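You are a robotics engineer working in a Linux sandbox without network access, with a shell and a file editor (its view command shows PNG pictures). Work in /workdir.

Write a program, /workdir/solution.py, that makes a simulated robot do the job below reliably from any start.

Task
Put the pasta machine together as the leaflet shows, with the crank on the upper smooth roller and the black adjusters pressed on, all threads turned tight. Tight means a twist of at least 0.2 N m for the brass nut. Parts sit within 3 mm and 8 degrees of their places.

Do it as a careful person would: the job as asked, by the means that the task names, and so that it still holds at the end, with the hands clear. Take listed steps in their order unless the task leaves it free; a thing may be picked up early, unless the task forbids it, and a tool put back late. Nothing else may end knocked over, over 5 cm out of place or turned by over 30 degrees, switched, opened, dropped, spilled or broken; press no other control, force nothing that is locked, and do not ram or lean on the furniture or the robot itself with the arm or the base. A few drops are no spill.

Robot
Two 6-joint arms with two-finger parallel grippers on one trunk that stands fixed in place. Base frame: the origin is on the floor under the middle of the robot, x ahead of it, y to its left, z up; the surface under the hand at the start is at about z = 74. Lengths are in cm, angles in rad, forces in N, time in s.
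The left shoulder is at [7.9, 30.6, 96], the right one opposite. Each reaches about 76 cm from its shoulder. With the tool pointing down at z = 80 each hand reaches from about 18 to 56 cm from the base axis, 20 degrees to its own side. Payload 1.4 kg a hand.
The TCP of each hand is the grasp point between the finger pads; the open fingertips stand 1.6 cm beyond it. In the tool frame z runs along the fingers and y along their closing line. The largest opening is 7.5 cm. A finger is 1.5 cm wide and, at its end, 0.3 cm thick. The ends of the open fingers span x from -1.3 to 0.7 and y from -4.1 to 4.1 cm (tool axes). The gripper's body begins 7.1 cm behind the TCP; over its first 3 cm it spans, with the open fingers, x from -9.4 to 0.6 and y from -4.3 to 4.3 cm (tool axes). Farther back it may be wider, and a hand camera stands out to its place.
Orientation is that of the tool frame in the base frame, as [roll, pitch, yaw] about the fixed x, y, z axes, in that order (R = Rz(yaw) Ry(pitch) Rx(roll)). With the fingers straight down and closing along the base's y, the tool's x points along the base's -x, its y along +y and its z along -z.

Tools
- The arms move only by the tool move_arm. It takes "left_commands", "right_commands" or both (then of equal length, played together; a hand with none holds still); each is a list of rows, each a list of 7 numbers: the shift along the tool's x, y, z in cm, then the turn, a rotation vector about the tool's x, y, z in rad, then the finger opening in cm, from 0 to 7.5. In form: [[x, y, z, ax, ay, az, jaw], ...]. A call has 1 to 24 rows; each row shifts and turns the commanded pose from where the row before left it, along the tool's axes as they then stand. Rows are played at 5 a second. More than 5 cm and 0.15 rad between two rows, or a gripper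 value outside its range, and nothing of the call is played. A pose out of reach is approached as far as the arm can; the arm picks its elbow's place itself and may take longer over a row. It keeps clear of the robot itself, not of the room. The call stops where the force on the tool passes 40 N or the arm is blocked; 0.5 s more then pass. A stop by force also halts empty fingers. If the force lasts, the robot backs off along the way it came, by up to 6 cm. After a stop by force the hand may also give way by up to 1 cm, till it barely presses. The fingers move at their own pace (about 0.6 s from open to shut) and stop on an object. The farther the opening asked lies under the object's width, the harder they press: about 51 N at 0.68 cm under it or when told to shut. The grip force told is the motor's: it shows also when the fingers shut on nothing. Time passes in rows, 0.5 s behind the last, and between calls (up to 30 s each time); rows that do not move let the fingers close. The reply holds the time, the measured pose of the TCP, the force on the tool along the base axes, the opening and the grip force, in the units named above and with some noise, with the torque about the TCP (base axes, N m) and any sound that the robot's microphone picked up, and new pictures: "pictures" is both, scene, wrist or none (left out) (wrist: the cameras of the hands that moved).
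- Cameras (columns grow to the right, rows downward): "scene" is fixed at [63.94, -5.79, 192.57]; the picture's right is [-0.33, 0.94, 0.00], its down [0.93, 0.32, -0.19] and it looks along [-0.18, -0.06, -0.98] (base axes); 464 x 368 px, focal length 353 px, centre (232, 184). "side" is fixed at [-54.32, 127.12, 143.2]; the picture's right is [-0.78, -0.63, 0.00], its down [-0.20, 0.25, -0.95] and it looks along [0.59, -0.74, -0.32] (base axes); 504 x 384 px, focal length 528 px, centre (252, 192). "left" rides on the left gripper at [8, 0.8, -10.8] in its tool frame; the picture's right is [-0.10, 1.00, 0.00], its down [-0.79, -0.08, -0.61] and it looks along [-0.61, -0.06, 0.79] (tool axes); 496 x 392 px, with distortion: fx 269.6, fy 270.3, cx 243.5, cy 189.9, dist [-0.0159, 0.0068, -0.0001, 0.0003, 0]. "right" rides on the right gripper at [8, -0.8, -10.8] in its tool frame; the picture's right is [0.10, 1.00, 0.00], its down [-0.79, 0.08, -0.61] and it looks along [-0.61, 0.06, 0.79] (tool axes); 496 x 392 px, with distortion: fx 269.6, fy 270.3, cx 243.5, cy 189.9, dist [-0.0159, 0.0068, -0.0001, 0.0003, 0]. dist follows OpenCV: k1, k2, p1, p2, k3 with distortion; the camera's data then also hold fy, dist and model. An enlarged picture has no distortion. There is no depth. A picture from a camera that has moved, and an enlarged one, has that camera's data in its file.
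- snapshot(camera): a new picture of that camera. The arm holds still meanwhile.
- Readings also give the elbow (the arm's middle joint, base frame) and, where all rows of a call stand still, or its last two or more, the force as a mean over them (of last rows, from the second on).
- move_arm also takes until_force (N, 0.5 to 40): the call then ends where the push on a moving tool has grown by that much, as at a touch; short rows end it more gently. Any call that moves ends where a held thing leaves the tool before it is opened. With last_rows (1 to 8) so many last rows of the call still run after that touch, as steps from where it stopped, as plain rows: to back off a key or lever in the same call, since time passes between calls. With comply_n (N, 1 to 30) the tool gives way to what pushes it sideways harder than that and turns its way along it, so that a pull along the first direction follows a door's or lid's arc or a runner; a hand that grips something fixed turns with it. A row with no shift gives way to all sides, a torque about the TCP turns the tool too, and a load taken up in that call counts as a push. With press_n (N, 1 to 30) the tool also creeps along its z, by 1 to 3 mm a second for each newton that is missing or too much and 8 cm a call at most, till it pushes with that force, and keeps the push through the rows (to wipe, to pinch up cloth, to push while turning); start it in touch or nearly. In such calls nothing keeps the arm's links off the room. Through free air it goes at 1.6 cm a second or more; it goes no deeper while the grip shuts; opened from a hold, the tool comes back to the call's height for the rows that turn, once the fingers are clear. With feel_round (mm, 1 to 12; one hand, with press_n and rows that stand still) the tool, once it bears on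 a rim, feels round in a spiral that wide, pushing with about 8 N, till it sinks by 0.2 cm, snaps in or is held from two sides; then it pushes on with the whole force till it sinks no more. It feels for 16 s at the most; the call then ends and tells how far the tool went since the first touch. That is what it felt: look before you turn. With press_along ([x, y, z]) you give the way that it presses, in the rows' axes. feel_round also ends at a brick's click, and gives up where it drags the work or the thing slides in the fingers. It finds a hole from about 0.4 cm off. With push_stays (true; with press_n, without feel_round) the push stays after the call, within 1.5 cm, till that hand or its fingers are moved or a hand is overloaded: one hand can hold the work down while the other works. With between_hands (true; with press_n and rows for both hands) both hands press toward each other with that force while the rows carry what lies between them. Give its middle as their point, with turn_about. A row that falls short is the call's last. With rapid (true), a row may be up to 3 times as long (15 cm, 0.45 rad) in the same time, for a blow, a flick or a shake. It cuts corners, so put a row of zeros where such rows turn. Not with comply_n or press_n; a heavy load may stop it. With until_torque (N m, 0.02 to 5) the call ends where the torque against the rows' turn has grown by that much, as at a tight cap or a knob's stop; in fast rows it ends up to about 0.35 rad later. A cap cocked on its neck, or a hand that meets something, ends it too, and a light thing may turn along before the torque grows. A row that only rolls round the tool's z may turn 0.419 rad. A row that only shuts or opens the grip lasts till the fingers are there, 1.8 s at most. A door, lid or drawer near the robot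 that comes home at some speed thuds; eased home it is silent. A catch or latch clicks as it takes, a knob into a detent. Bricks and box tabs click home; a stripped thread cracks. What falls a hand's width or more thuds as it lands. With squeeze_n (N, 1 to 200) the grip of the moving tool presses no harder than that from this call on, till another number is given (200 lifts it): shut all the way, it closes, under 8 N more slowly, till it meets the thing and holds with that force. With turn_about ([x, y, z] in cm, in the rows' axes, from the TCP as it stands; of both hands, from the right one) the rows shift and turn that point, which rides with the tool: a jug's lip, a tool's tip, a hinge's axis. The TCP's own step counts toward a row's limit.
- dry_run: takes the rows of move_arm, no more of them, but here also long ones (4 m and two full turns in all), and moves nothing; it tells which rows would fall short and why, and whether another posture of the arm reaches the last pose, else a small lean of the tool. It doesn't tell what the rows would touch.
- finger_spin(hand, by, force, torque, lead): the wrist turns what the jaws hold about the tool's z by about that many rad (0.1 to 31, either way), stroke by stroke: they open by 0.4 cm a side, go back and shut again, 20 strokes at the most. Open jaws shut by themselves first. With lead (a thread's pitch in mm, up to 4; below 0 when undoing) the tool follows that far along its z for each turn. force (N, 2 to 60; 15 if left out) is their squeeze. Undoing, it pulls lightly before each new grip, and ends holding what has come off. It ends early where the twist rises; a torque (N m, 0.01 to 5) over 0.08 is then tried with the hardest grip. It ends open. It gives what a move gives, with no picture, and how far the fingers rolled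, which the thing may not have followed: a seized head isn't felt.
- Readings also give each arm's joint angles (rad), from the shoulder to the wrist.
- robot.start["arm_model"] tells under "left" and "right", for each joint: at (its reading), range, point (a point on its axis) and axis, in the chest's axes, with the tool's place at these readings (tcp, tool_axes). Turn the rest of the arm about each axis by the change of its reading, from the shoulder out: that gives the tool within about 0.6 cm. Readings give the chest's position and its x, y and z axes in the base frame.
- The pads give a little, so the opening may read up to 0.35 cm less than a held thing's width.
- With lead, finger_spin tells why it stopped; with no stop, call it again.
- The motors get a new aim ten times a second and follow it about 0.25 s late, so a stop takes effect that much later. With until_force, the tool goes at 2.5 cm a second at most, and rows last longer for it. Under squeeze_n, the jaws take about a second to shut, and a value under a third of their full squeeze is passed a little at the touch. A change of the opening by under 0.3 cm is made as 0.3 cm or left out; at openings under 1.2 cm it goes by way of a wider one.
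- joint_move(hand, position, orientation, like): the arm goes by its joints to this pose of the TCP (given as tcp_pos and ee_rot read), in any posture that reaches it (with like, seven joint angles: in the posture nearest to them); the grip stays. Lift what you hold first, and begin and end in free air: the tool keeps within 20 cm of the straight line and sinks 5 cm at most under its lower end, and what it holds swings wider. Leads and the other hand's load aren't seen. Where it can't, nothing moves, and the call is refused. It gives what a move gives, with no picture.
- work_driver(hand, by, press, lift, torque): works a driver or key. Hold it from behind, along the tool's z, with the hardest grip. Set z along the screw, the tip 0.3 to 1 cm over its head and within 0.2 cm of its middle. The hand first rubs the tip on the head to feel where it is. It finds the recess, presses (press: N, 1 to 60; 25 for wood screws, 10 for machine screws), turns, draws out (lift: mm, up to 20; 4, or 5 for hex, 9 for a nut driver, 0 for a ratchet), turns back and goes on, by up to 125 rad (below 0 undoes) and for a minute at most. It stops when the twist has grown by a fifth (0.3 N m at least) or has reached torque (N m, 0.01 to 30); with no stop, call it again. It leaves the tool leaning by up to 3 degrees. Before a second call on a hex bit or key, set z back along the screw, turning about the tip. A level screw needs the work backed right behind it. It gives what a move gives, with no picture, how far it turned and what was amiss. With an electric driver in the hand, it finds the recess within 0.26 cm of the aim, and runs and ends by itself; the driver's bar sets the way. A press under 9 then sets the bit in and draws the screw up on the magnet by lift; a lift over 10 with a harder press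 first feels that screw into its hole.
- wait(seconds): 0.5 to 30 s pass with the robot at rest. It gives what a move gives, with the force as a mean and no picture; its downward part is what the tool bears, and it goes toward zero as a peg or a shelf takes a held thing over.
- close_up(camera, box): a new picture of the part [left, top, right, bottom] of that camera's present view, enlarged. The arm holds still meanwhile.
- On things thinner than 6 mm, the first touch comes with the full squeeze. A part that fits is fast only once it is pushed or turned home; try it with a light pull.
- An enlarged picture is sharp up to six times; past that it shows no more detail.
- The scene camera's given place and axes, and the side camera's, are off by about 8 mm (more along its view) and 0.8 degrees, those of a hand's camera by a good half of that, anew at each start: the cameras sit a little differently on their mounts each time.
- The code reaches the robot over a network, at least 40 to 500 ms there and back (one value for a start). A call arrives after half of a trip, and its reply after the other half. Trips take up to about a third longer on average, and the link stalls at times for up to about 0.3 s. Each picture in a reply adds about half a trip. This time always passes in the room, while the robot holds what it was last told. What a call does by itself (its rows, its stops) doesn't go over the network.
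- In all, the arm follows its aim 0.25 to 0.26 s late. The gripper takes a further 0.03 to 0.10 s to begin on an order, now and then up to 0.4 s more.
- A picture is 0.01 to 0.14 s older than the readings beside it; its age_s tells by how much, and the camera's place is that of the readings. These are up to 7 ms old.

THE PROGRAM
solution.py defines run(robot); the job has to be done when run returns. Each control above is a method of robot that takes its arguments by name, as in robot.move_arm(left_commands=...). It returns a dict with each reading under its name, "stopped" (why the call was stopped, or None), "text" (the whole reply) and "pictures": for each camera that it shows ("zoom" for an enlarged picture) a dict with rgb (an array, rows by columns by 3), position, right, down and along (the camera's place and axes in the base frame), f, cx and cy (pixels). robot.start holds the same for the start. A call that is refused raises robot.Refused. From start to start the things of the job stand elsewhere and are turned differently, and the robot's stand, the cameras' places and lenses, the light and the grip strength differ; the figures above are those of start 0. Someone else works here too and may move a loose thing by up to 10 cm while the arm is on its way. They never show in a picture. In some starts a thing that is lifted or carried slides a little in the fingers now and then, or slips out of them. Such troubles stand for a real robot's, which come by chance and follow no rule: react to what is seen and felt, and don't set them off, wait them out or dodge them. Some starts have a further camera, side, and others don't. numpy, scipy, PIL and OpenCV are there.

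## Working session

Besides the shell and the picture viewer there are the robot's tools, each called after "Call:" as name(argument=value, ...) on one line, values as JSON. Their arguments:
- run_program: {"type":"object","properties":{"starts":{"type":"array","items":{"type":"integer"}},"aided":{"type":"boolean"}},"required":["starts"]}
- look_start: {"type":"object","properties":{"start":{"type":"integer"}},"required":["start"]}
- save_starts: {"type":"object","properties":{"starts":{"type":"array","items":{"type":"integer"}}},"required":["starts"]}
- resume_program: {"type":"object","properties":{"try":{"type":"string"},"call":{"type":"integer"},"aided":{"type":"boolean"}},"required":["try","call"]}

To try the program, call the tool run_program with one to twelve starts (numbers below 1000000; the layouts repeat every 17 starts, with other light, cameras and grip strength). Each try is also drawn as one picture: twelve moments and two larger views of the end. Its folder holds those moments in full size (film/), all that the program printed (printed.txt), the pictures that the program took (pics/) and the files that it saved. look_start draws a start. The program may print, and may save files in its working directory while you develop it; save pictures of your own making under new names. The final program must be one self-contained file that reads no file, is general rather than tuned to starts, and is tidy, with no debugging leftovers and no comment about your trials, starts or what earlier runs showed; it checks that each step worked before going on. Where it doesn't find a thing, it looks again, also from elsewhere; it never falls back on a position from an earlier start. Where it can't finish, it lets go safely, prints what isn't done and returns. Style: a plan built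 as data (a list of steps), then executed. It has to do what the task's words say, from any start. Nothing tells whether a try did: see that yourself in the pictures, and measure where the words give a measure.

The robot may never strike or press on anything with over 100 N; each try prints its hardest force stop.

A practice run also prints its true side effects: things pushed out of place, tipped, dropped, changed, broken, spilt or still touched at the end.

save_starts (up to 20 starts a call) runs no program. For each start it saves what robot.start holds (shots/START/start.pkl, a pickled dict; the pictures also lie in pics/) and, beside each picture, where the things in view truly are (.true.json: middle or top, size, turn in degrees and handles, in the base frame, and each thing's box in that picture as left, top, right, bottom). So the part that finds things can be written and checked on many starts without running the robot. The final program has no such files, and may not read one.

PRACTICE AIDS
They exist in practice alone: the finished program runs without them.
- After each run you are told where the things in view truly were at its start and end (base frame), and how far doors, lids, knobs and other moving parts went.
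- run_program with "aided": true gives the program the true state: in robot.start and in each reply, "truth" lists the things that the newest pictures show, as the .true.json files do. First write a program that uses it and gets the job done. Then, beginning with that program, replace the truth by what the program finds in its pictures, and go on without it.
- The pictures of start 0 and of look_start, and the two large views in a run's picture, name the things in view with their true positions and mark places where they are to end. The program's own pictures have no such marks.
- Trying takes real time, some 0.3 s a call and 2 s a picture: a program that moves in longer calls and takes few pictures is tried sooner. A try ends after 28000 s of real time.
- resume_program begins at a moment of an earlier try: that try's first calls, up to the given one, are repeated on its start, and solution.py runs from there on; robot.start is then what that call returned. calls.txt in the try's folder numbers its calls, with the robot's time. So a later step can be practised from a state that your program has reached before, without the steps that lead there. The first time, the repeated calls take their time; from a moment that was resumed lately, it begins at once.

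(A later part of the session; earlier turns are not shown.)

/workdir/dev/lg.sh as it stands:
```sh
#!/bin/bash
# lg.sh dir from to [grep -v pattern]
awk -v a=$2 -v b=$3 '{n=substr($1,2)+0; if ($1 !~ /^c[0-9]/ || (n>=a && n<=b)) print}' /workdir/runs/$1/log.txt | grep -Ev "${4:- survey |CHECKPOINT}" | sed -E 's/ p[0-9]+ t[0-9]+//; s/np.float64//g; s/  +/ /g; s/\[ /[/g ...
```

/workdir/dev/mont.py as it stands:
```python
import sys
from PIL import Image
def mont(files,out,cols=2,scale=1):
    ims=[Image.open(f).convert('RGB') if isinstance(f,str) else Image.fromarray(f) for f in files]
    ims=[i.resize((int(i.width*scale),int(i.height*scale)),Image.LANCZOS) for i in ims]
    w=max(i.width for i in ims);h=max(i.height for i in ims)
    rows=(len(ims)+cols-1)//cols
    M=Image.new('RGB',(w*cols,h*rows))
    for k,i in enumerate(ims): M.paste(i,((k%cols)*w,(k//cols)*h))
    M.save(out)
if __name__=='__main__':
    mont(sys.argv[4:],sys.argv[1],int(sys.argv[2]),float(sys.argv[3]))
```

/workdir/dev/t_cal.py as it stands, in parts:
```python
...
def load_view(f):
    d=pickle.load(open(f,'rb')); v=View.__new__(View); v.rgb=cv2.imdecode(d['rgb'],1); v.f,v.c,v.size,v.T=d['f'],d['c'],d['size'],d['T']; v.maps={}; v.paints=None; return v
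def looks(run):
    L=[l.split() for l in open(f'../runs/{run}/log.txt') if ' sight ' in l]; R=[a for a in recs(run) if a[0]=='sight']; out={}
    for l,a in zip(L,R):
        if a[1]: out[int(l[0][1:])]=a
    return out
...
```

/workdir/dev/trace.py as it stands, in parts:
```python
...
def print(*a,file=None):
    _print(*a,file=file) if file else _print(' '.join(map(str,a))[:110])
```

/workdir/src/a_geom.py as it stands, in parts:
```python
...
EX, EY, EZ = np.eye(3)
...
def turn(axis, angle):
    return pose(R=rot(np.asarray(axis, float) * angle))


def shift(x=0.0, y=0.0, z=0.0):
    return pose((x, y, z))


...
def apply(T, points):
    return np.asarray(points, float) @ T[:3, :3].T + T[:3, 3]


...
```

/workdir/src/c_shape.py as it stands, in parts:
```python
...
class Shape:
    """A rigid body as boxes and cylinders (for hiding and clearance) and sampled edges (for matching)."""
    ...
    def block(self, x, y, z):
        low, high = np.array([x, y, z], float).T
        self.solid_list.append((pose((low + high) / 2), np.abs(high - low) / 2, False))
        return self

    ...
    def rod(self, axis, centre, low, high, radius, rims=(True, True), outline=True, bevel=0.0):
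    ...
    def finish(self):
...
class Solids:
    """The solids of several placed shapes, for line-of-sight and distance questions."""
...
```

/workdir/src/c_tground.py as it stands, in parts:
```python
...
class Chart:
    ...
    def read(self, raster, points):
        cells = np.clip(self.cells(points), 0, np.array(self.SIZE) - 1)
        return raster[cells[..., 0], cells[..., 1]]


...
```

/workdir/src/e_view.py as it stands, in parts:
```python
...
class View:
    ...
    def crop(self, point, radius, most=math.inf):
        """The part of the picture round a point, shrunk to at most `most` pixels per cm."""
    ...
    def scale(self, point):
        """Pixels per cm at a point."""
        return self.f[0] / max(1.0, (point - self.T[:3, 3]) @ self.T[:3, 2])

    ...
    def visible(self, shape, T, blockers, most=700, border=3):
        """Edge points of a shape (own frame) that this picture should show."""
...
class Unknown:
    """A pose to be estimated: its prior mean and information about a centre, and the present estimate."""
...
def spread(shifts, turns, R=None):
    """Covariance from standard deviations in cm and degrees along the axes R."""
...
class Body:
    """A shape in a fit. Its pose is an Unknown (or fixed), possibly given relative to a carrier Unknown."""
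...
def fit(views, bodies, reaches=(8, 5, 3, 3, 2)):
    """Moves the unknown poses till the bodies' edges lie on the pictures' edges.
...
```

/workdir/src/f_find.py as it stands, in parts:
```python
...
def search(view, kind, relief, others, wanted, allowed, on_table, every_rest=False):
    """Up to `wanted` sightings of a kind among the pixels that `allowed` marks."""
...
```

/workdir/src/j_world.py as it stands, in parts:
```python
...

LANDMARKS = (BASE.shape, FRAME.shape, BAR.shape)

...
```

```bash
cd /workdir/dev; sed -n 1,14p t_cal.py | cut -c1-220; sed -n '/def finish/,/def surface/p' ../src/c_shape.py; cat > t_pin.py <<'E'
import sys; args=sys.argv[1:]; sys.argv=sys.argv[:1]
src=open('t_cal.py').read(); exec(src[:src.index('def looks')])
PIN=Shape(0.05).rod(2,(0,3.5),1.18,2.17,0.33,(False,True)).finish()
BODY=Shape().block((-.785,.785),(-6.58,6.58),(.02,1.18)).finish()
FL=[shift(z=.6)@R@shift(z=-.6) for R in (np.eye(4),turn(EZ,math.pi),turn(EY,math.pi),turn(EX,math.pi))]
def shp(n):
    if isinstance(n,str): return eval(n)
    s=Shape(); s.solid_list=n; return s
def ev(v,T,others):
    c=apply(T,PIN.centre); part=v.crop(c,1.6,45.0)
    b=Body(PIN,Unknown(T,spread(.05,.3),c))
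    whole=len(part.visible(PIN,T,Solids([(PIN,T)]),border=-1000))
    fit([(part,None)],[b,Body(BODY,T,matched=False)]+others,(4,3,2))
    return b.support,b.seen/max(whole,1),v.scale(c)
for f in sorted(sum((glob.glob(f'../runs/{a}/ov/*.pkl') for a in args),[])):
    if not any(k in f for k in ('top_bar','measure','held')): continue
    d=pickle.load(open(f,'rb')); bs=[b for b in d['bodies'] if b[2] and b[0]=='BAR.shape']
    if not bs or ('measure' in f and d['bodies'][-1][0]!='BAR.shape'): continue
    T=bs[-1][1]; v=load_view(f)
    others=[Body(shp(n),P,matched=False) for n,P,m in d['bodies'] if P is not T and isinstance(n,str)]
    hands=[(n,P) for n,P,m in d['bodies'] if not isinstance(n,str)]
    for n,P in hands:
        s=Shape(); s.solid_list=n
        try: s.finish(); others.append(Body(s,P,matched=False))
        except Exception as e: pass
    r=[ev(v,T@F,others) for F in FL]
    print(f.split('/')[2][-2:],f.split('/')[-1][:9],' '.join('%.2f/%.1f'%a[:2] for a in r),'%.0f'%r[0][2])
E
python3 t_pin.py 046_start79 044_start68 2>&1 | awk '{k=$1 substr($2,6); if (k!=p || k!~/held/ ) print; p=k}' | paste - - | head -50
```

```text
from lib import *
import lib
cv2.setNumThreads(1)
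lib.record=lambda *a:None; lib.snap=lambda *a:None; lib.trace=lambda *a:None
def recs(run):
    f=open(f'../runs/{run}/rec.pkl','rb'); out=[]
    try:
        while 1: out.append(pickle.load(f))
    except EOFError: return out
def restore(f):
    class U(pickle.Unpickler):
        def persistent_load(s,n): return None if n=='ROBOT' else eval(n)
        def find_class(s,m,n): return globals()[n] if n in globals() and not m.startswith(('numpy','copy')) else super().find_class(m,n)
    return U(open(f,'rb')).load()
    def finish(self):
        self.edges = np.vstack(self.edge_list) if self.edge_list else np.zeros((0, 13))
        spots = np.vstack(self.spot_list or [np.zeros((0, 4))])
        self.spots, self.paints = spots[:, :3], spots[:, 3].astype(int)
        self.frames = np.array([s[0] for s in self.solid_list])
        self.halves = np.array([s[1] for s in self.solid_list])
        self.round = np.array([s[2] for s in self.solid_list])
        ring = np.arange(12) * math.pi / 6
        corners = np.array([(x, y, z) for x in (-1, 1) for y in (-1, 1) for z in (-1, 1)])
        barrel = np.array([(math.cos(a), math.sin(a), z) for a in ring for z in (-1, 1)])
        self.hulls = [apply(T, (barrel if is_round else corners) * half) for T, half, is_round in self.solid_list]
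        self.corners = np.vstack(self.hulls)
        self.centre = (self.corners.min(0) + self.corners.max(0)) / 2
        self.radius = float(np.linalg.norm(self.corners - self.centre, axis=1).max())
        self.outline, self.skin = self.surface(1.5), self.surface(min(0.5, self.radius / 4))
        return self

    def surface(self, spacing):
68 0544_top_ 0.09/1.0 0.89/1.0 0.20/0.4 0.28/0.4 25	68 0570_top_ 0.62/1.0 0.01/1.0 0.00/0.0 0.00/0.0 21
68 0576_held 0.73/1.0 0.14/1.0 0.00/0.0 0.00/0.0 27	68 0586_meas 0.87/1.0 0.00/1.0 0.00/0.0 0.00/0.0 20
68 0589_top_ 0.15/1.0 0.90/1.0 0.06/0.4 0.14/0.4 25	68 0617_top_ 0.12/1.0 0.86/1.0 0.16/0.4 0.21/0.4 25
68 0655_top_ 0.84/1.0 0.00/1.0 0.00/0.0 0.00/0.0 21	68 0657_top_ 0.81/1.0 0.01/1.0 0.18/0.7 0.09/0.6 25
68 0694_top_ 0.16/1.0 0.88/1.0 0.20/0.5 0.17/0.5 25	68 0733_top_ 0.14/1.0 0.86/1.0 0.05/0.4 0.11/0.5 25
68 0770_top_ 0.13/1.0 0.88/1.0 0.10/0.4 0.06/0.4 25	68 0806_top_ 0.12/1.0 0.84/1.0 0.12/0.4 0.08/0.4 25
68 0843_top_ 0.13/1.0 0.81/1.0 0.08/0.4 0.17/0.5 25	79 0385_top_ 0.80/1.0 0.14/1.0 0.00/0.0 0.00/0.0 31
79 0387_top_ 0.91/1.0 0.00/1.0 0.00/0.0 0.00/0.0 36	79 0392_held 0.77/1.0 0.03/1.0 0.00/0.0 0.00/0.0 45
79 0414_top_ 0.23/1.0 0.05/1.0 0.00/0.0 0.00/0.0 28	79 0450_top_ 0.00/0.0 0.00/0.0 0.25/1.0 0.01/1.0 23
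79 0486_top_ 0.00/0.0 0.00/0.0 0.36/1.0 0.14/1.0 26	79 0492_held 0.00/0.0 0.00/0.0 0.59/1.0 0.35/1.0 35
79 0504_top_ 0.66/0.3 0.00/0.0 0.18/1.0 0.20/1.0 42	79 0507_top_ 0.58/1.0 0.48/1.0 0.00/0.0 0.00/0.0 36
79 0512_held 0.73/1.0 0.26/1.0 0.00/0.0 0.00/0.0 54	79 0523_meas 0.87/1.0 0.39/0.9 0.00/0.0 0.00/0.0 34
79 0526_top_ 0.78/1.0 0.13/0.3 0.09/1.0 0.06/0.6 28	79 0531_held 0.41/1.0 0.00/0.0 0.15/1.0 0.00/0.1 34
79 0540_top_ 0.66/1.0 0.12/1.0 0.10/0.9 0.05/0.9 25	79 0545_held 0.81/0.2 0.07/1.0 0.08/0.9 0.06/0.9 29
79 0568_top_ 0.23/1.0 0.28/0.8 0.00/0.0 0.08/0.8 25	79 0570_top_ 0.33/1.0 0.16/1.0 0.10/0.9 0.36/1.0 22
79 0572_top_ 0.18/0.3 0.10/1.0 0.11/0.7 0.19/1.0 22	79 0577_held 0.00/0.0 0.14/1.0 0.00/0.0 0.51/1.0 23
79 0587_top_ 0.00/0.0 0.00/0.0 0.33/1.0 0.33/1.0 38	79 0590_top_ 0.17/0.9 0.21/0.1 0.11/1.0 0.13/0.4 21
79 0619_top_ 0.00/0.0 0.00/0.0 0.03/1.0 0.16/1.0 26	79 0624_held 0.00/0.0 0.00/0.0 0.10/1.0 0.25/1.0 36
79 0634_top_ 0.08/1.0 0.22/1.0 0.00/0.0 0.00/0.0 22	79 0636_top_ 0.16/1.0 0.03/1.0 0.00/0.0 0.00/0.0 23
79 0641_held 0.41/1.0 0.08/1.0 0.00/0.0 0.00/0.0 26	79 0652_top_ 0.03/1.0 0.06/1.0 0.00/0.0 0.00/0.0 22
79 0655_top_ 0.08/1.0 0.12/1.0 0.00/0.0 0.00/0.0 29	79 0660_held 0.12/1.0 0.32/1.0 0.00/0.0 0.00/0.0 40
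79 0782_top_ 0.22/1.0 0.13/1.0 0.00/0.0 0.00/0.0 32	79 0787_held 0.30/1.0 0.16/1.0 0.00/0.0 0.00/0.0 47
79 0821_top_ 0.28/1.0 0.08/1.0 0.00/0.0 0.00/0.0 27	79 0823_top_ 0.08/1.0 0.07/1.0 0.20/0.7 0.79/0.7 23
79 0861_top_ 0.38/1.0 0.08/1.0 0.00/0.0 0.00/0.0 27	79 0863_top_ 0.13/1.0 0.02/1.0 0.00/0.0 0.00/0.0 22
79 0869_held 0.23/1.0 0.14/1.0 0.00/0.0 0.00/0.0 29	79 0881_top_ 0.00/0.0 0.00/0.0 0.03/1.0 0.13/1.0 29
79 0885_top_ 0.00/0.0 0.00/0.0 0.00/1.0 0.01/1.0 24	79 0892_held 0.00/0.0 0.00/0.0 0.03/1.0 0.00/1.0 24
79 0904_top_ 0.44/1.0 0.57/1.0 0.08/0.6 0.00/0.0 45	79 0909_held 0.02/0.7 0.00/0.0 0.02/1.0 0.02/1.0 59
79 0920_meas 0.65/1.0 0.00/0.0 0.00/0.0 0.00/0.0 37	
```

```bash
cd /workdir; python3 dev/mont.py /tmp/m.png 4 0.9 runs/046_start79/ov/09{04_top_bar,09_held,20_measure}.jpg runs/046_start79/ov/1493_measure.jpg; bash dev/lg.sh 046_start79 861 921 | grep -v "sight \|rivals" | cut -c1-130
```

```text
c861 thing top bar score .90 [.4 -.2 .16] turn 177.6 [59.53 -42.43 75.32]
c861 pick right top bar off 2.42 177.6 room -24.89 margin -.97
c863 thing top bar score .85 [.07 -.14 .06] turn .4 [59.6 -42.57 75.38]
c863 pick right top bar off .17 .4 room .98 margin .37
c869 held top bar support .83 seen 210 [-.03 0. .24] [.28 -.64 -.02] width 1.51
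c872 held top bar support .81 seen 212 [-.01 -.02 0.] [.08 -.11 -.12] width 1.51
c874 put top bar [-.08 -.1 .99]
c881 thing top bar score .89 [-.47 .33 .24] turn 179.3 [32.95 -13.26 75.04]
c881 pick left top bar off 1.33 179.3 room -28.51 margin -1.59
c885 thing top bar score .94 [.29 -.11 -.02] turn .8 [33.24 -13.37 75.02]
c885 pick right top bar off .29 .8 room .22 margin .64
c892 held top bar support .96 seen 192 [-.07 -.03 .26] [-.25 -.75 .35] width 1.51
c895 held top bar support .83 seen 60 [.02 .01 .03] [-.08 .22 -.02] width 1.51
c897 put top bar [.28 .27 .19]
c904 thing top bar score .80 [.19 .04 -.02] turn .6 [41.47 15.31 80.29]
c904 pick left top bar off .21 .6 room 2.69 margin .47
c909 held top bar support .72 seen 62 [-.07 0. .06] [.02 .43 .07] width 1.51
c912 held top bar support .87 seen 62 [-.01 -.01 -.01] [-.29 -.46 -.12] width 1.51
c912 approach room [.05 .37] [.77 .81] [-.28 .05 3.77] [-.42 .23 .19]
c913 move 3.0999999999999996 [0. 0. 0.] .0 -> [-.07 -.04 3.11] [-.14 -.49 .15] [-.4, -1.1, .5]
c914 move [2.7 1.] [0. 0. 0.] .0 -> [-.02 -.04 .99] [.14 .12 -.17] [-.3, .2, .4]
c915 move [.9 -.8] [0. 0. 0.] .0 -> [-.01 -.12 .17] [-.8 .08 .46] [-5.3, 2.1, 8.5]
c916 move -1.2 [-0. -.06 0.] .0 -> [-.01 -.13 .14] [-1.28 .06 .19] [-11.7, 2.4, 13.5]
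c920 measure top bar support .77 seen 89 [-0. -0. -0.] [-.03 -.11 .14]
c920 STEP fit the brass nut at the guard end
```

View /tmp/m.png

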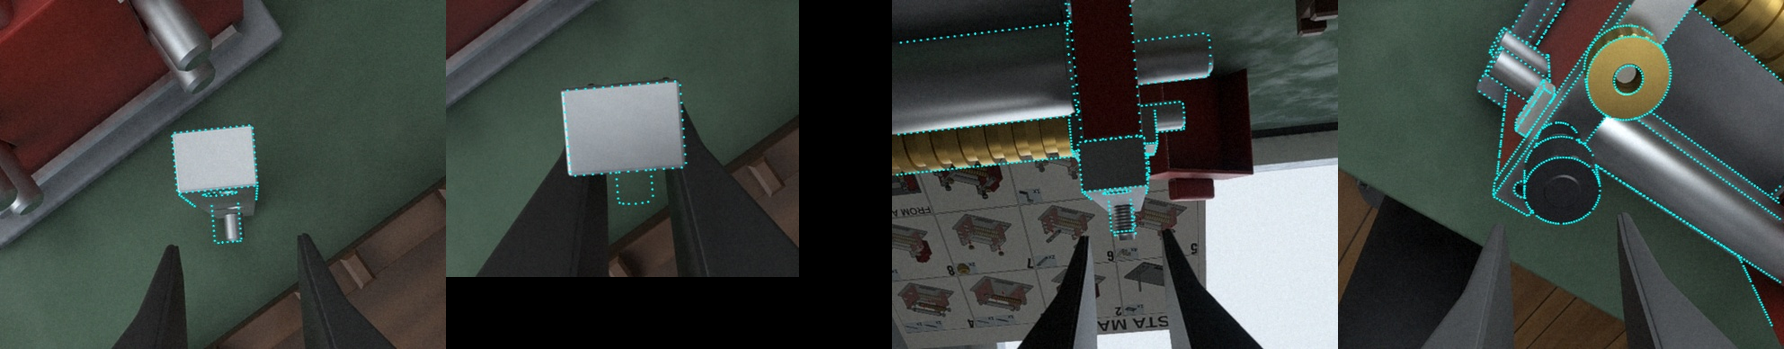

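```bash
cd /workdir; cat runs/04[1346]_*/log.txt | grep " measure " | python3 -c "
import sys,re,collections,numpy as np
d=collections.defaultdict(list)
for l in sys.stdin:
    m=re.search(r'measure (.*) support (\S+) seen (\d+)',l); d[m[1]].append(float(m[2]))
for k,v in d.items(): v=np.sort(v); print(k,len(v),v[:14].tolist(),'p25 %.2f p50 %.2f'%tuple(np.percentile(v,[25,50])))
"; sed -n '/^def add_paints/,/^def likeness/p' src/f_find.py; cat src/m_thread.py
```

```text
side frame 46 [0.21, 0.22, 0.23, 0.23, 0.25, 0.27, 0.29, 0.45, 0.59, 0.71, 0.71, 0.72, 0.74, 0.75] p25 0.72 p50 0.79
smooth roller 34 [0.04, 0.17, 0.43, 0.62, 0.64, 0.65, 0.65, 0.74, 0.74, 0.74, 0.75, 0.75, 0.76, 0.76] p25 0.74 p50 0.79
ribbed roller 40 [0.22, 0.24, 0.27, 0.59, 0.63, 0.64, 0.66, 0.67, 0.67, 0.68, 0.69, 0.71, 0.72, 0.72] p25 0.69 p50 0.74
slide block 57 [0.54, 0.67, 0.73, 0.74, 0.75, 0.76, 0.77, 0.82, 0.83, 0.83, 0.84, 0.84, 0.84, 0.85] p25 0.85 p50 0.89
top bar 23 [0.35, 0.41, 0.44, 0.77, 0.83, 0.83, 0.83, 0.85, 0.85, 0.86, 0.86, 0.87, 0.88, 0.89] p25 0.83 p50 0.87
brass nut 180 [0.04, 0.18, 0.21, 0.21, 0.21, 0.25, 0.79, 0.79, 0.8, 0.8, 0.8, 0.81, 0.81, 0.81] p25 0.83 p50 0.86
gear guard 7 [0.77, 0.78, 0.78, 0.8, 0.8, 0.82, 0.84] p25 0.78 p50 0.80
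adjuster 20 [0.8, 0.81, 0.82, 0.83, 0.83, 0.83, 0.83, 0.83, 0.84, 0.84, 0.84, 0.84, 0.84, 0.84] p25 0.83 p50 0.84
crank 18 [0.56, 0.57, 0.58, 0.6, 0.61, 0.62, 0.62, 0.62, 0.63, 0.63, 0.63, 0.63, 0.64, 0.64] p25 0.61 p50 0.63
def add_paints(view, level, white=0.5):
    """Gives the view one map for each paint, judged against the colour that the table has near each pixel."""
    shrink = max(2.0, view.size[0] / 200)
    small = np.log(cv2.resize(view.rgb, None, fx=1 / shrink, fy=1 / shrink, interpolation=cv2.INTER_AREA).astype(np.float32) + 4)
    hue = small[..., ::2] - small[..., 1:2]
    green = hue[(hue.max(2) < -0.03) & (hue.sum(2) < -0.18) & (small[..., 1] > 3.2)]
    typical = np.median(green, 0) if len(green) > 50 else np.array([-0.2, -0.16])
    weight = cv2.erode((np.linalg.norm(hue - typical, axis=2) < 0.11).astype(np.float32), np.ones((3, 3)))
    sigma = min(40.0, 4.5 * view.scale(view.on_level(view.size / 2, level)) / shrink)
    for _ in range(2):
        overall = (small * weight[..., None]).sum((0, 1)) / max(weight.sum(), 1)
        field = cv2.GaussianBlur((small - overall) * weight[..., None], (0, 0), sigma)
        field = overall + field / (cv2.GaussianBlur(weight, (0, 0), sigma)[..., None] + 1e-3)
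        rest = small - field
        weight = ((np.linalg.norm(rest[..., ::2] - rest[..., 1:2], axis=2) < 0.1) & (np.abs(rest[..., 1]) < 0.3)).astype(np.float32)
    r, g, b = (np.log(cv2.GaussianBlur(view.rgb[..., k].astype(np.float32), (0, 0), 1.0) + 4)
               - cv2.resize(np.ascontiguousarray(field[..., k], np.float32), tuple(view.size)) for k in range(3))
    light, red, blue = (r + g + b) / 3, r - g, b - g
    rise = lambda x, low, high: np.clip((x - low) / (high - low), 0, 1)
    near = lambda x, y, radius: rise(np.hypot(red - x, blue - y), 1.5 * radius, 0.7 * radius)
    neutral, glare = near(0.2, 0.16, 0.13), rise(view.rgb.min(2).astype(np.float32), 235, 250)
    view.paints = np.zeros((7, *light.shape), np.uint8)
    view.paints[TABLE] = 255 * near(0, 0, 0.1)
    view.paints[STEEL] = 255 * np.maximum(neutral * rise(light, -0.25, 0.15), glare)
    view.paints[WHITE] = 255 * np.maximum(neutral * rise(light, white - 0.15, white + 0.15), glare)
    view.paints[BLACK] = 255 * near(0.2, 0.18, 0.16) * rise(light, 0.05, -0.3)
    brass = rise(red, 0.1, 0.2) * rise(red, 0.7, 0.55) * rise(blue, -0.05, -0.2)
    dazzling = rise(view.rgb[..., 1].astype(np.float32), 215, 235) * rise(cv2.blur(brass, (2 * round(sigma * shrink / 4) + 1,) * 2), 0.03, 0.07)
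    view.paints[BRASS] = 255 * np.maximum(brass, dazzling)
    view.paints[RED] = 255 * rise(red, 0.55, 0.72)
    view.paints[WOOD] = 255 * near(0.42, 0.04, 0.14)
    return view


def likeness(view):
# ---------------------------------------------------------------- turning the nuts

PITCH, STROKE = 0.125, 3.3
NUT_GRIP = next(g for g in NUT.grips if g.T[2, 2] < -0.999)


class Screwing:
    """A hand over a nut that sits on its thread; angles count clockwise from above."""

    OPEN, LIGHT, TIGHT = 3.7, 2.1, 0.3

    def __init__(self, world, arm, nut, height):
        self.world, self.arm, self.nut, self.height, self.free = world, arm, nut, height, []
        angles, span = np.arange(0, 4 * math.pi, 0.05), round(STROKE / 0.05) + 1
        margins = arm.kin.margin(np.array([self.tool(angle) for angle in angles]))
        least = [margins[k:k + span].min() for k in range(len(angles) // 2)]
        self.first, self.margin = angles[np.argmax(least)], max(least)
        self.last = self.first + STROKE

    def tool(self, angle):
        return self.world.machine @ self.nut.seat @ shift(z=self.height) @ turn(EZ, -angle) @ NUT_GRIP.T

    @property
    def angle(self):
        middle = self.first + STROKE / 2
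        return middle + wrap(-heading(inv(self.world.machine @ self.nut.seat) @ self.arm.tool @ inv(NUT_GRIP.T)) - middle)

    @property
    def twist(self):
        return self.arm.reply[self.arm.hand + "_moment"][2]

    def swing(self, start, end, **options):
        count = max(2, math.ceil(abs(end - start) / 0.144))
        tools = np.array([self.tool(angle) for angle in np.linspace(start, end, count + 1)[1:]])
        if not self.arm.follow(list(self.arm.kin.solve(tools)[0]), **options):
            raise Trouble("the hand was stopped at a nut")

    def drive(self, start, end):
        self.height = max(0.0, self.height - PITCH * (end - start) / (2 * math.pi))
        self.swing(start, end, free=False, force=(0, 0, -1.5))
        trace("  drive %.2f h %.2f" % (end, self.height), self.twist, "%.3f" % (self.arm.aim - self.arm.read)[5], self.arm.reply[self.arm.hand + "_wrist_force"], self.arm.reply[self.arm.hand + "_finger_force"], self.arm.width,
              self.world.machine[:3, :3].T @ self.arm.miss(self.tool(end)))

    def regrip(self, angle, opening, look=True):
        """Opens the fingers, turns them back, measures the nut's height and closes them again."""
        arm = self.arm
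        if arm.jaw != self.OPEN:
            arm.grip(self.OPEN)
            if np.linalg.norm(arm.miss(self.tool(self.angle))) > 0.35:
                arm.reach(self.tool(self.angle), 0.25, tries=2)
            self.swing(self.angle, angle)
        if look or gap(arm.tool, self.tool(angle))[0] > 0.5 or abs(self.angle - angle) > 0.06:
            if not self.world.sight_machine(arm, self.world.close_up(arm, apply(self.world.machine @ self.nut.seat, (0, 0, -2)), 8.0)):
                confirm_machine(self.world, arm)
            height, support = measure(self.world, arm, self.nut, EZ, [self.height])
            self.height = max(0.0, height) if support > 0.45 else self.height
        if np.linalg.norm(arm.miss(self.tool(angle))) > 0.15:
            arm.reach(self.tool(angle), 0.15, tries=2)
        if np.linalg.norm(arm.miss(self.tool(angle))) > 0.5:
            raise Trouble("the hand does not settle over the nut")
        arm.grip(opening)
        if not 1.6 < arm.width < 2.9:
            raise Trouble("the fingers do not find the nut")

    def run_down(self):
        """Turns the nut with a light grip till it meets the bar; gives the twist that the free nut takes."""
        for count in range(24):
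            self.regrip(self.first, self.LIGHT, count % 3 == 0 or self.height < 0.25)
            angles = np.linspace(self.first, self.last, 2 if self.height > 0.17 else 8)
            for start, end in zip(angles, angles[1:]):
                self.drive(start, end)
                if self.height < 0.1 and self.twist > np.median(self.free or [0.05]) + 0.11:
                    return
                self.free.append(self.twist)
        raise Trouble("a nut does not run down its thread")

    def tighten(self):
        """Runs the nut down and turns it on with the hardest grip; gives the twist that it then takes beyond friction."""
        self.run_down()
        angle, free = self.first + 1.0, np.median(self.free or [0.05])
        self.arm.relax()
        self.regrip(angle, 0.0)
        for _ in range(8):
            self.drive(angle, angle + 0.12)
            angle += 0.12
            if self.twist > free + self.TIGHT:
                break
        trace("tight", self.twist, free)
        return self.twist - free


def tighten(world, seat):
    """Screws a nut that sits on its rod down to the bar and tight."""
    nut = world.filled[seat]
    arms = sorted(world.arms.values(), key=lambda arm: np.linalg.norm(arm.tool[:3, 3] - apply(world.machine, seat.T[:3, 3])) > 10)
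    options = [Screwing(world, arm, nut, seat.rest) for arm in arms]
    screwing = options[0] if options[0].margin > 0.1 else max(options, key=lambda option: option.margin)
    if screwing.margin < 0:
        raise Trouble(f"no hand can turn {seat.name}")
    arm = use(world, screwing.arm)
    travel(world, arm, screwing.tool(screwing.first) @ shift(z=-3.0), Screwing.OPEN, rest=2)
    confirm_machine(world, arm)
    screwing.height = max(0.0, height_in(world, arm, seat, (seat.rest, 0.0, *seat.gates)))
    if gap(arm.tool, screwing.tool(screwing.first))[0] > 5:
        travel(world, arm, screwing.tool(screwing.first) @ shift(z=-3.0), rest=2)
    arm.reach(screwing.tool(screwing.first), 0.15, tries=2)
    twist = screwing.tighten()
    let_go(world, arm, Screwing.OPEN)
    world.calibration.loosen(0.3, 1.5)
    confirm_machine(world, arm)
    if height_in(world, arm, seat, (0.0, seat.rest)) > 0.25 or twist < 0.24:
        raise Trouble(f"{seat.name} is not tight")
```

```bash
cd /workdir/dev; cat t_rest.py | head -30; sed -n '/^def base_shape/,/^$/p' ../src/d_parts.py; sed -n '/^class Solids/,$p' ../src/c_shape.py | grep -n "def \|\"\"\""; cat lib.py | head -20
```

```text
from t_plan import *
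def test(kind,L=0):
    seat=[s for s in SEATS if s.kind is kind][0]
    for n,rest in enumerate(kind.rests):
        res=[]; t0=time.time()
        for xy,yaw in (((36,-22),0.3),((40,20),2.0),((52,24),4.0),((35,-30),5.2)):
            w=true_world(L); w.calibration.machine=pose((42,0,74),rot(EZ*QUARTER)); w.things=[]
            for s in SEATS[:SEATS.index(seat)]:
                t=Thing(Sighting(s.kind,np.eye(4),None,1)); t.seat=s.T; w.things.append(t)
            th=Thing(Sighting(kind,moved(turn(EZ,yaw)@rest.down,(*xy,74)),spread(.1,1),1)); w.things.append(th)
            ch=plan_move(w,th,seat.stations(w,th))
            res.append('-' if ch is None else '>'.join('%d:%.0f/%.0f'%(kind.rests.index(kind.rest_of(a.choice(c)[1])),*[math.degrees(math.acos(-(s.choice(c)[1]@s.choice(c)[2].T)[2,2])) for s in (a,b)]) for a,c,b in ch))
        print(kind.name,n,res,'%.1fs'%((time.time()-t0)/4),flush=True)
for k in sys.argv[1:]: test(globals()[k])
def base_shape(plate=1.2, ease=0.08, rod=8.3, rod_r=0.39, rod_top=13.2, gauge=1.03, ridge=1.82, half=0.24, length=6.0,
               outer=-13.2, end_y=6.16, end_a=-13.46, end_b=-9.76, label_x=4.5, label_a=-7.14, label_b=-5.34):
    """Origin on the table midway between the rods; x toward the crank, y toward the smooth rollers."""
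    s = Shape(0.3).box((-14 + ease, 10.4 - ease), (-7.5 + ease, 7.5 - ease), (ease, plate - ease), sides=False, soft=True)
    s.prism(2, [(-label_x, label_a), (label_x, label_a), (label_x, label_b), (-label_x, label_b)], plate, plate, (False, True), False)
    rails = [((outer - half, outer + half), (-length, length))]
    for side in (-1, 1):
        s.rod(2, (side * rod, 0), plate, rod_top, rod_r, (False, False)).hole(2, (side * rod, 0), rod_top, rod_r - 0.08)
        rails.append(((end_a, end_b), (side * end_y - half, side * end_y + half)))
        rails += [((side * rod + off - half, side * rod + off + half), (-length, length)) for off in (-gauge, gauge)]
    for x, y in rails:
        s.box(x, y, (plate, ridge), caps=(False, True), sides=False)
    return s.tint(STEEL, (-11.5, -6, -2, 2, 6), (-4, 0, 6.5), plate).finish()

2:    """The solids of several placed shapes, for line-of-sight and distance questions."""
4:    def __init__(self, placed):
11:    def hidden(self, eye, points, slack=0.12):
12:        """Which of the points lie behind a solid as seen from the eye."""
35:    def distance(self, points, within=4.0):
36:        """Signed distance from each point to the nearest solid, capped at `within`."""
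import glob,pickle,json,sys,os
for _f in sorted(glob.glob(os.environ.get('SRC','/workdir/src')+'/*.py')):
    exec(compile(open(_f).read(),_f,'exec'),globals())
np.set_printoptions(precision=3,suppress=True,linewidth=170)
from mont import mont
from PIL import Image
def start(s): return pickle.load(open(f'/workdir/shots/{s}/start.pkl','rb'))
def truth(s):
    T={}
    for f in glob.glob(f'/workdir/shots/{s%17}/pics/*.true.json'):
        for t in json.load(open(f))['things']: T[(t['name'],tuple(t['centre']))]=t
    return [T[k] for k in sorted(T)]
def loadpic(f):
    d=json.load(open(f[:-4]+'.json')); d['rgb']=np.array(Image.open(f).convert('RGB')); return d
def overlay(v,bodies,scale=2,crop=None,gain=1.0):
    im=cv2.resize(np.clip(v.rgb*float(gain),0,255).astype(np.uint8),None,fx=scale,fy=scale,interpolation=cv2.INTER_CUBIC)
    bl=Solids((b.shape,b.T) for b in bodies)
    for b in bodies:
        if not b.matched: continue
        e=v.visible(b.shape,b.T,bl,most=3000)
```

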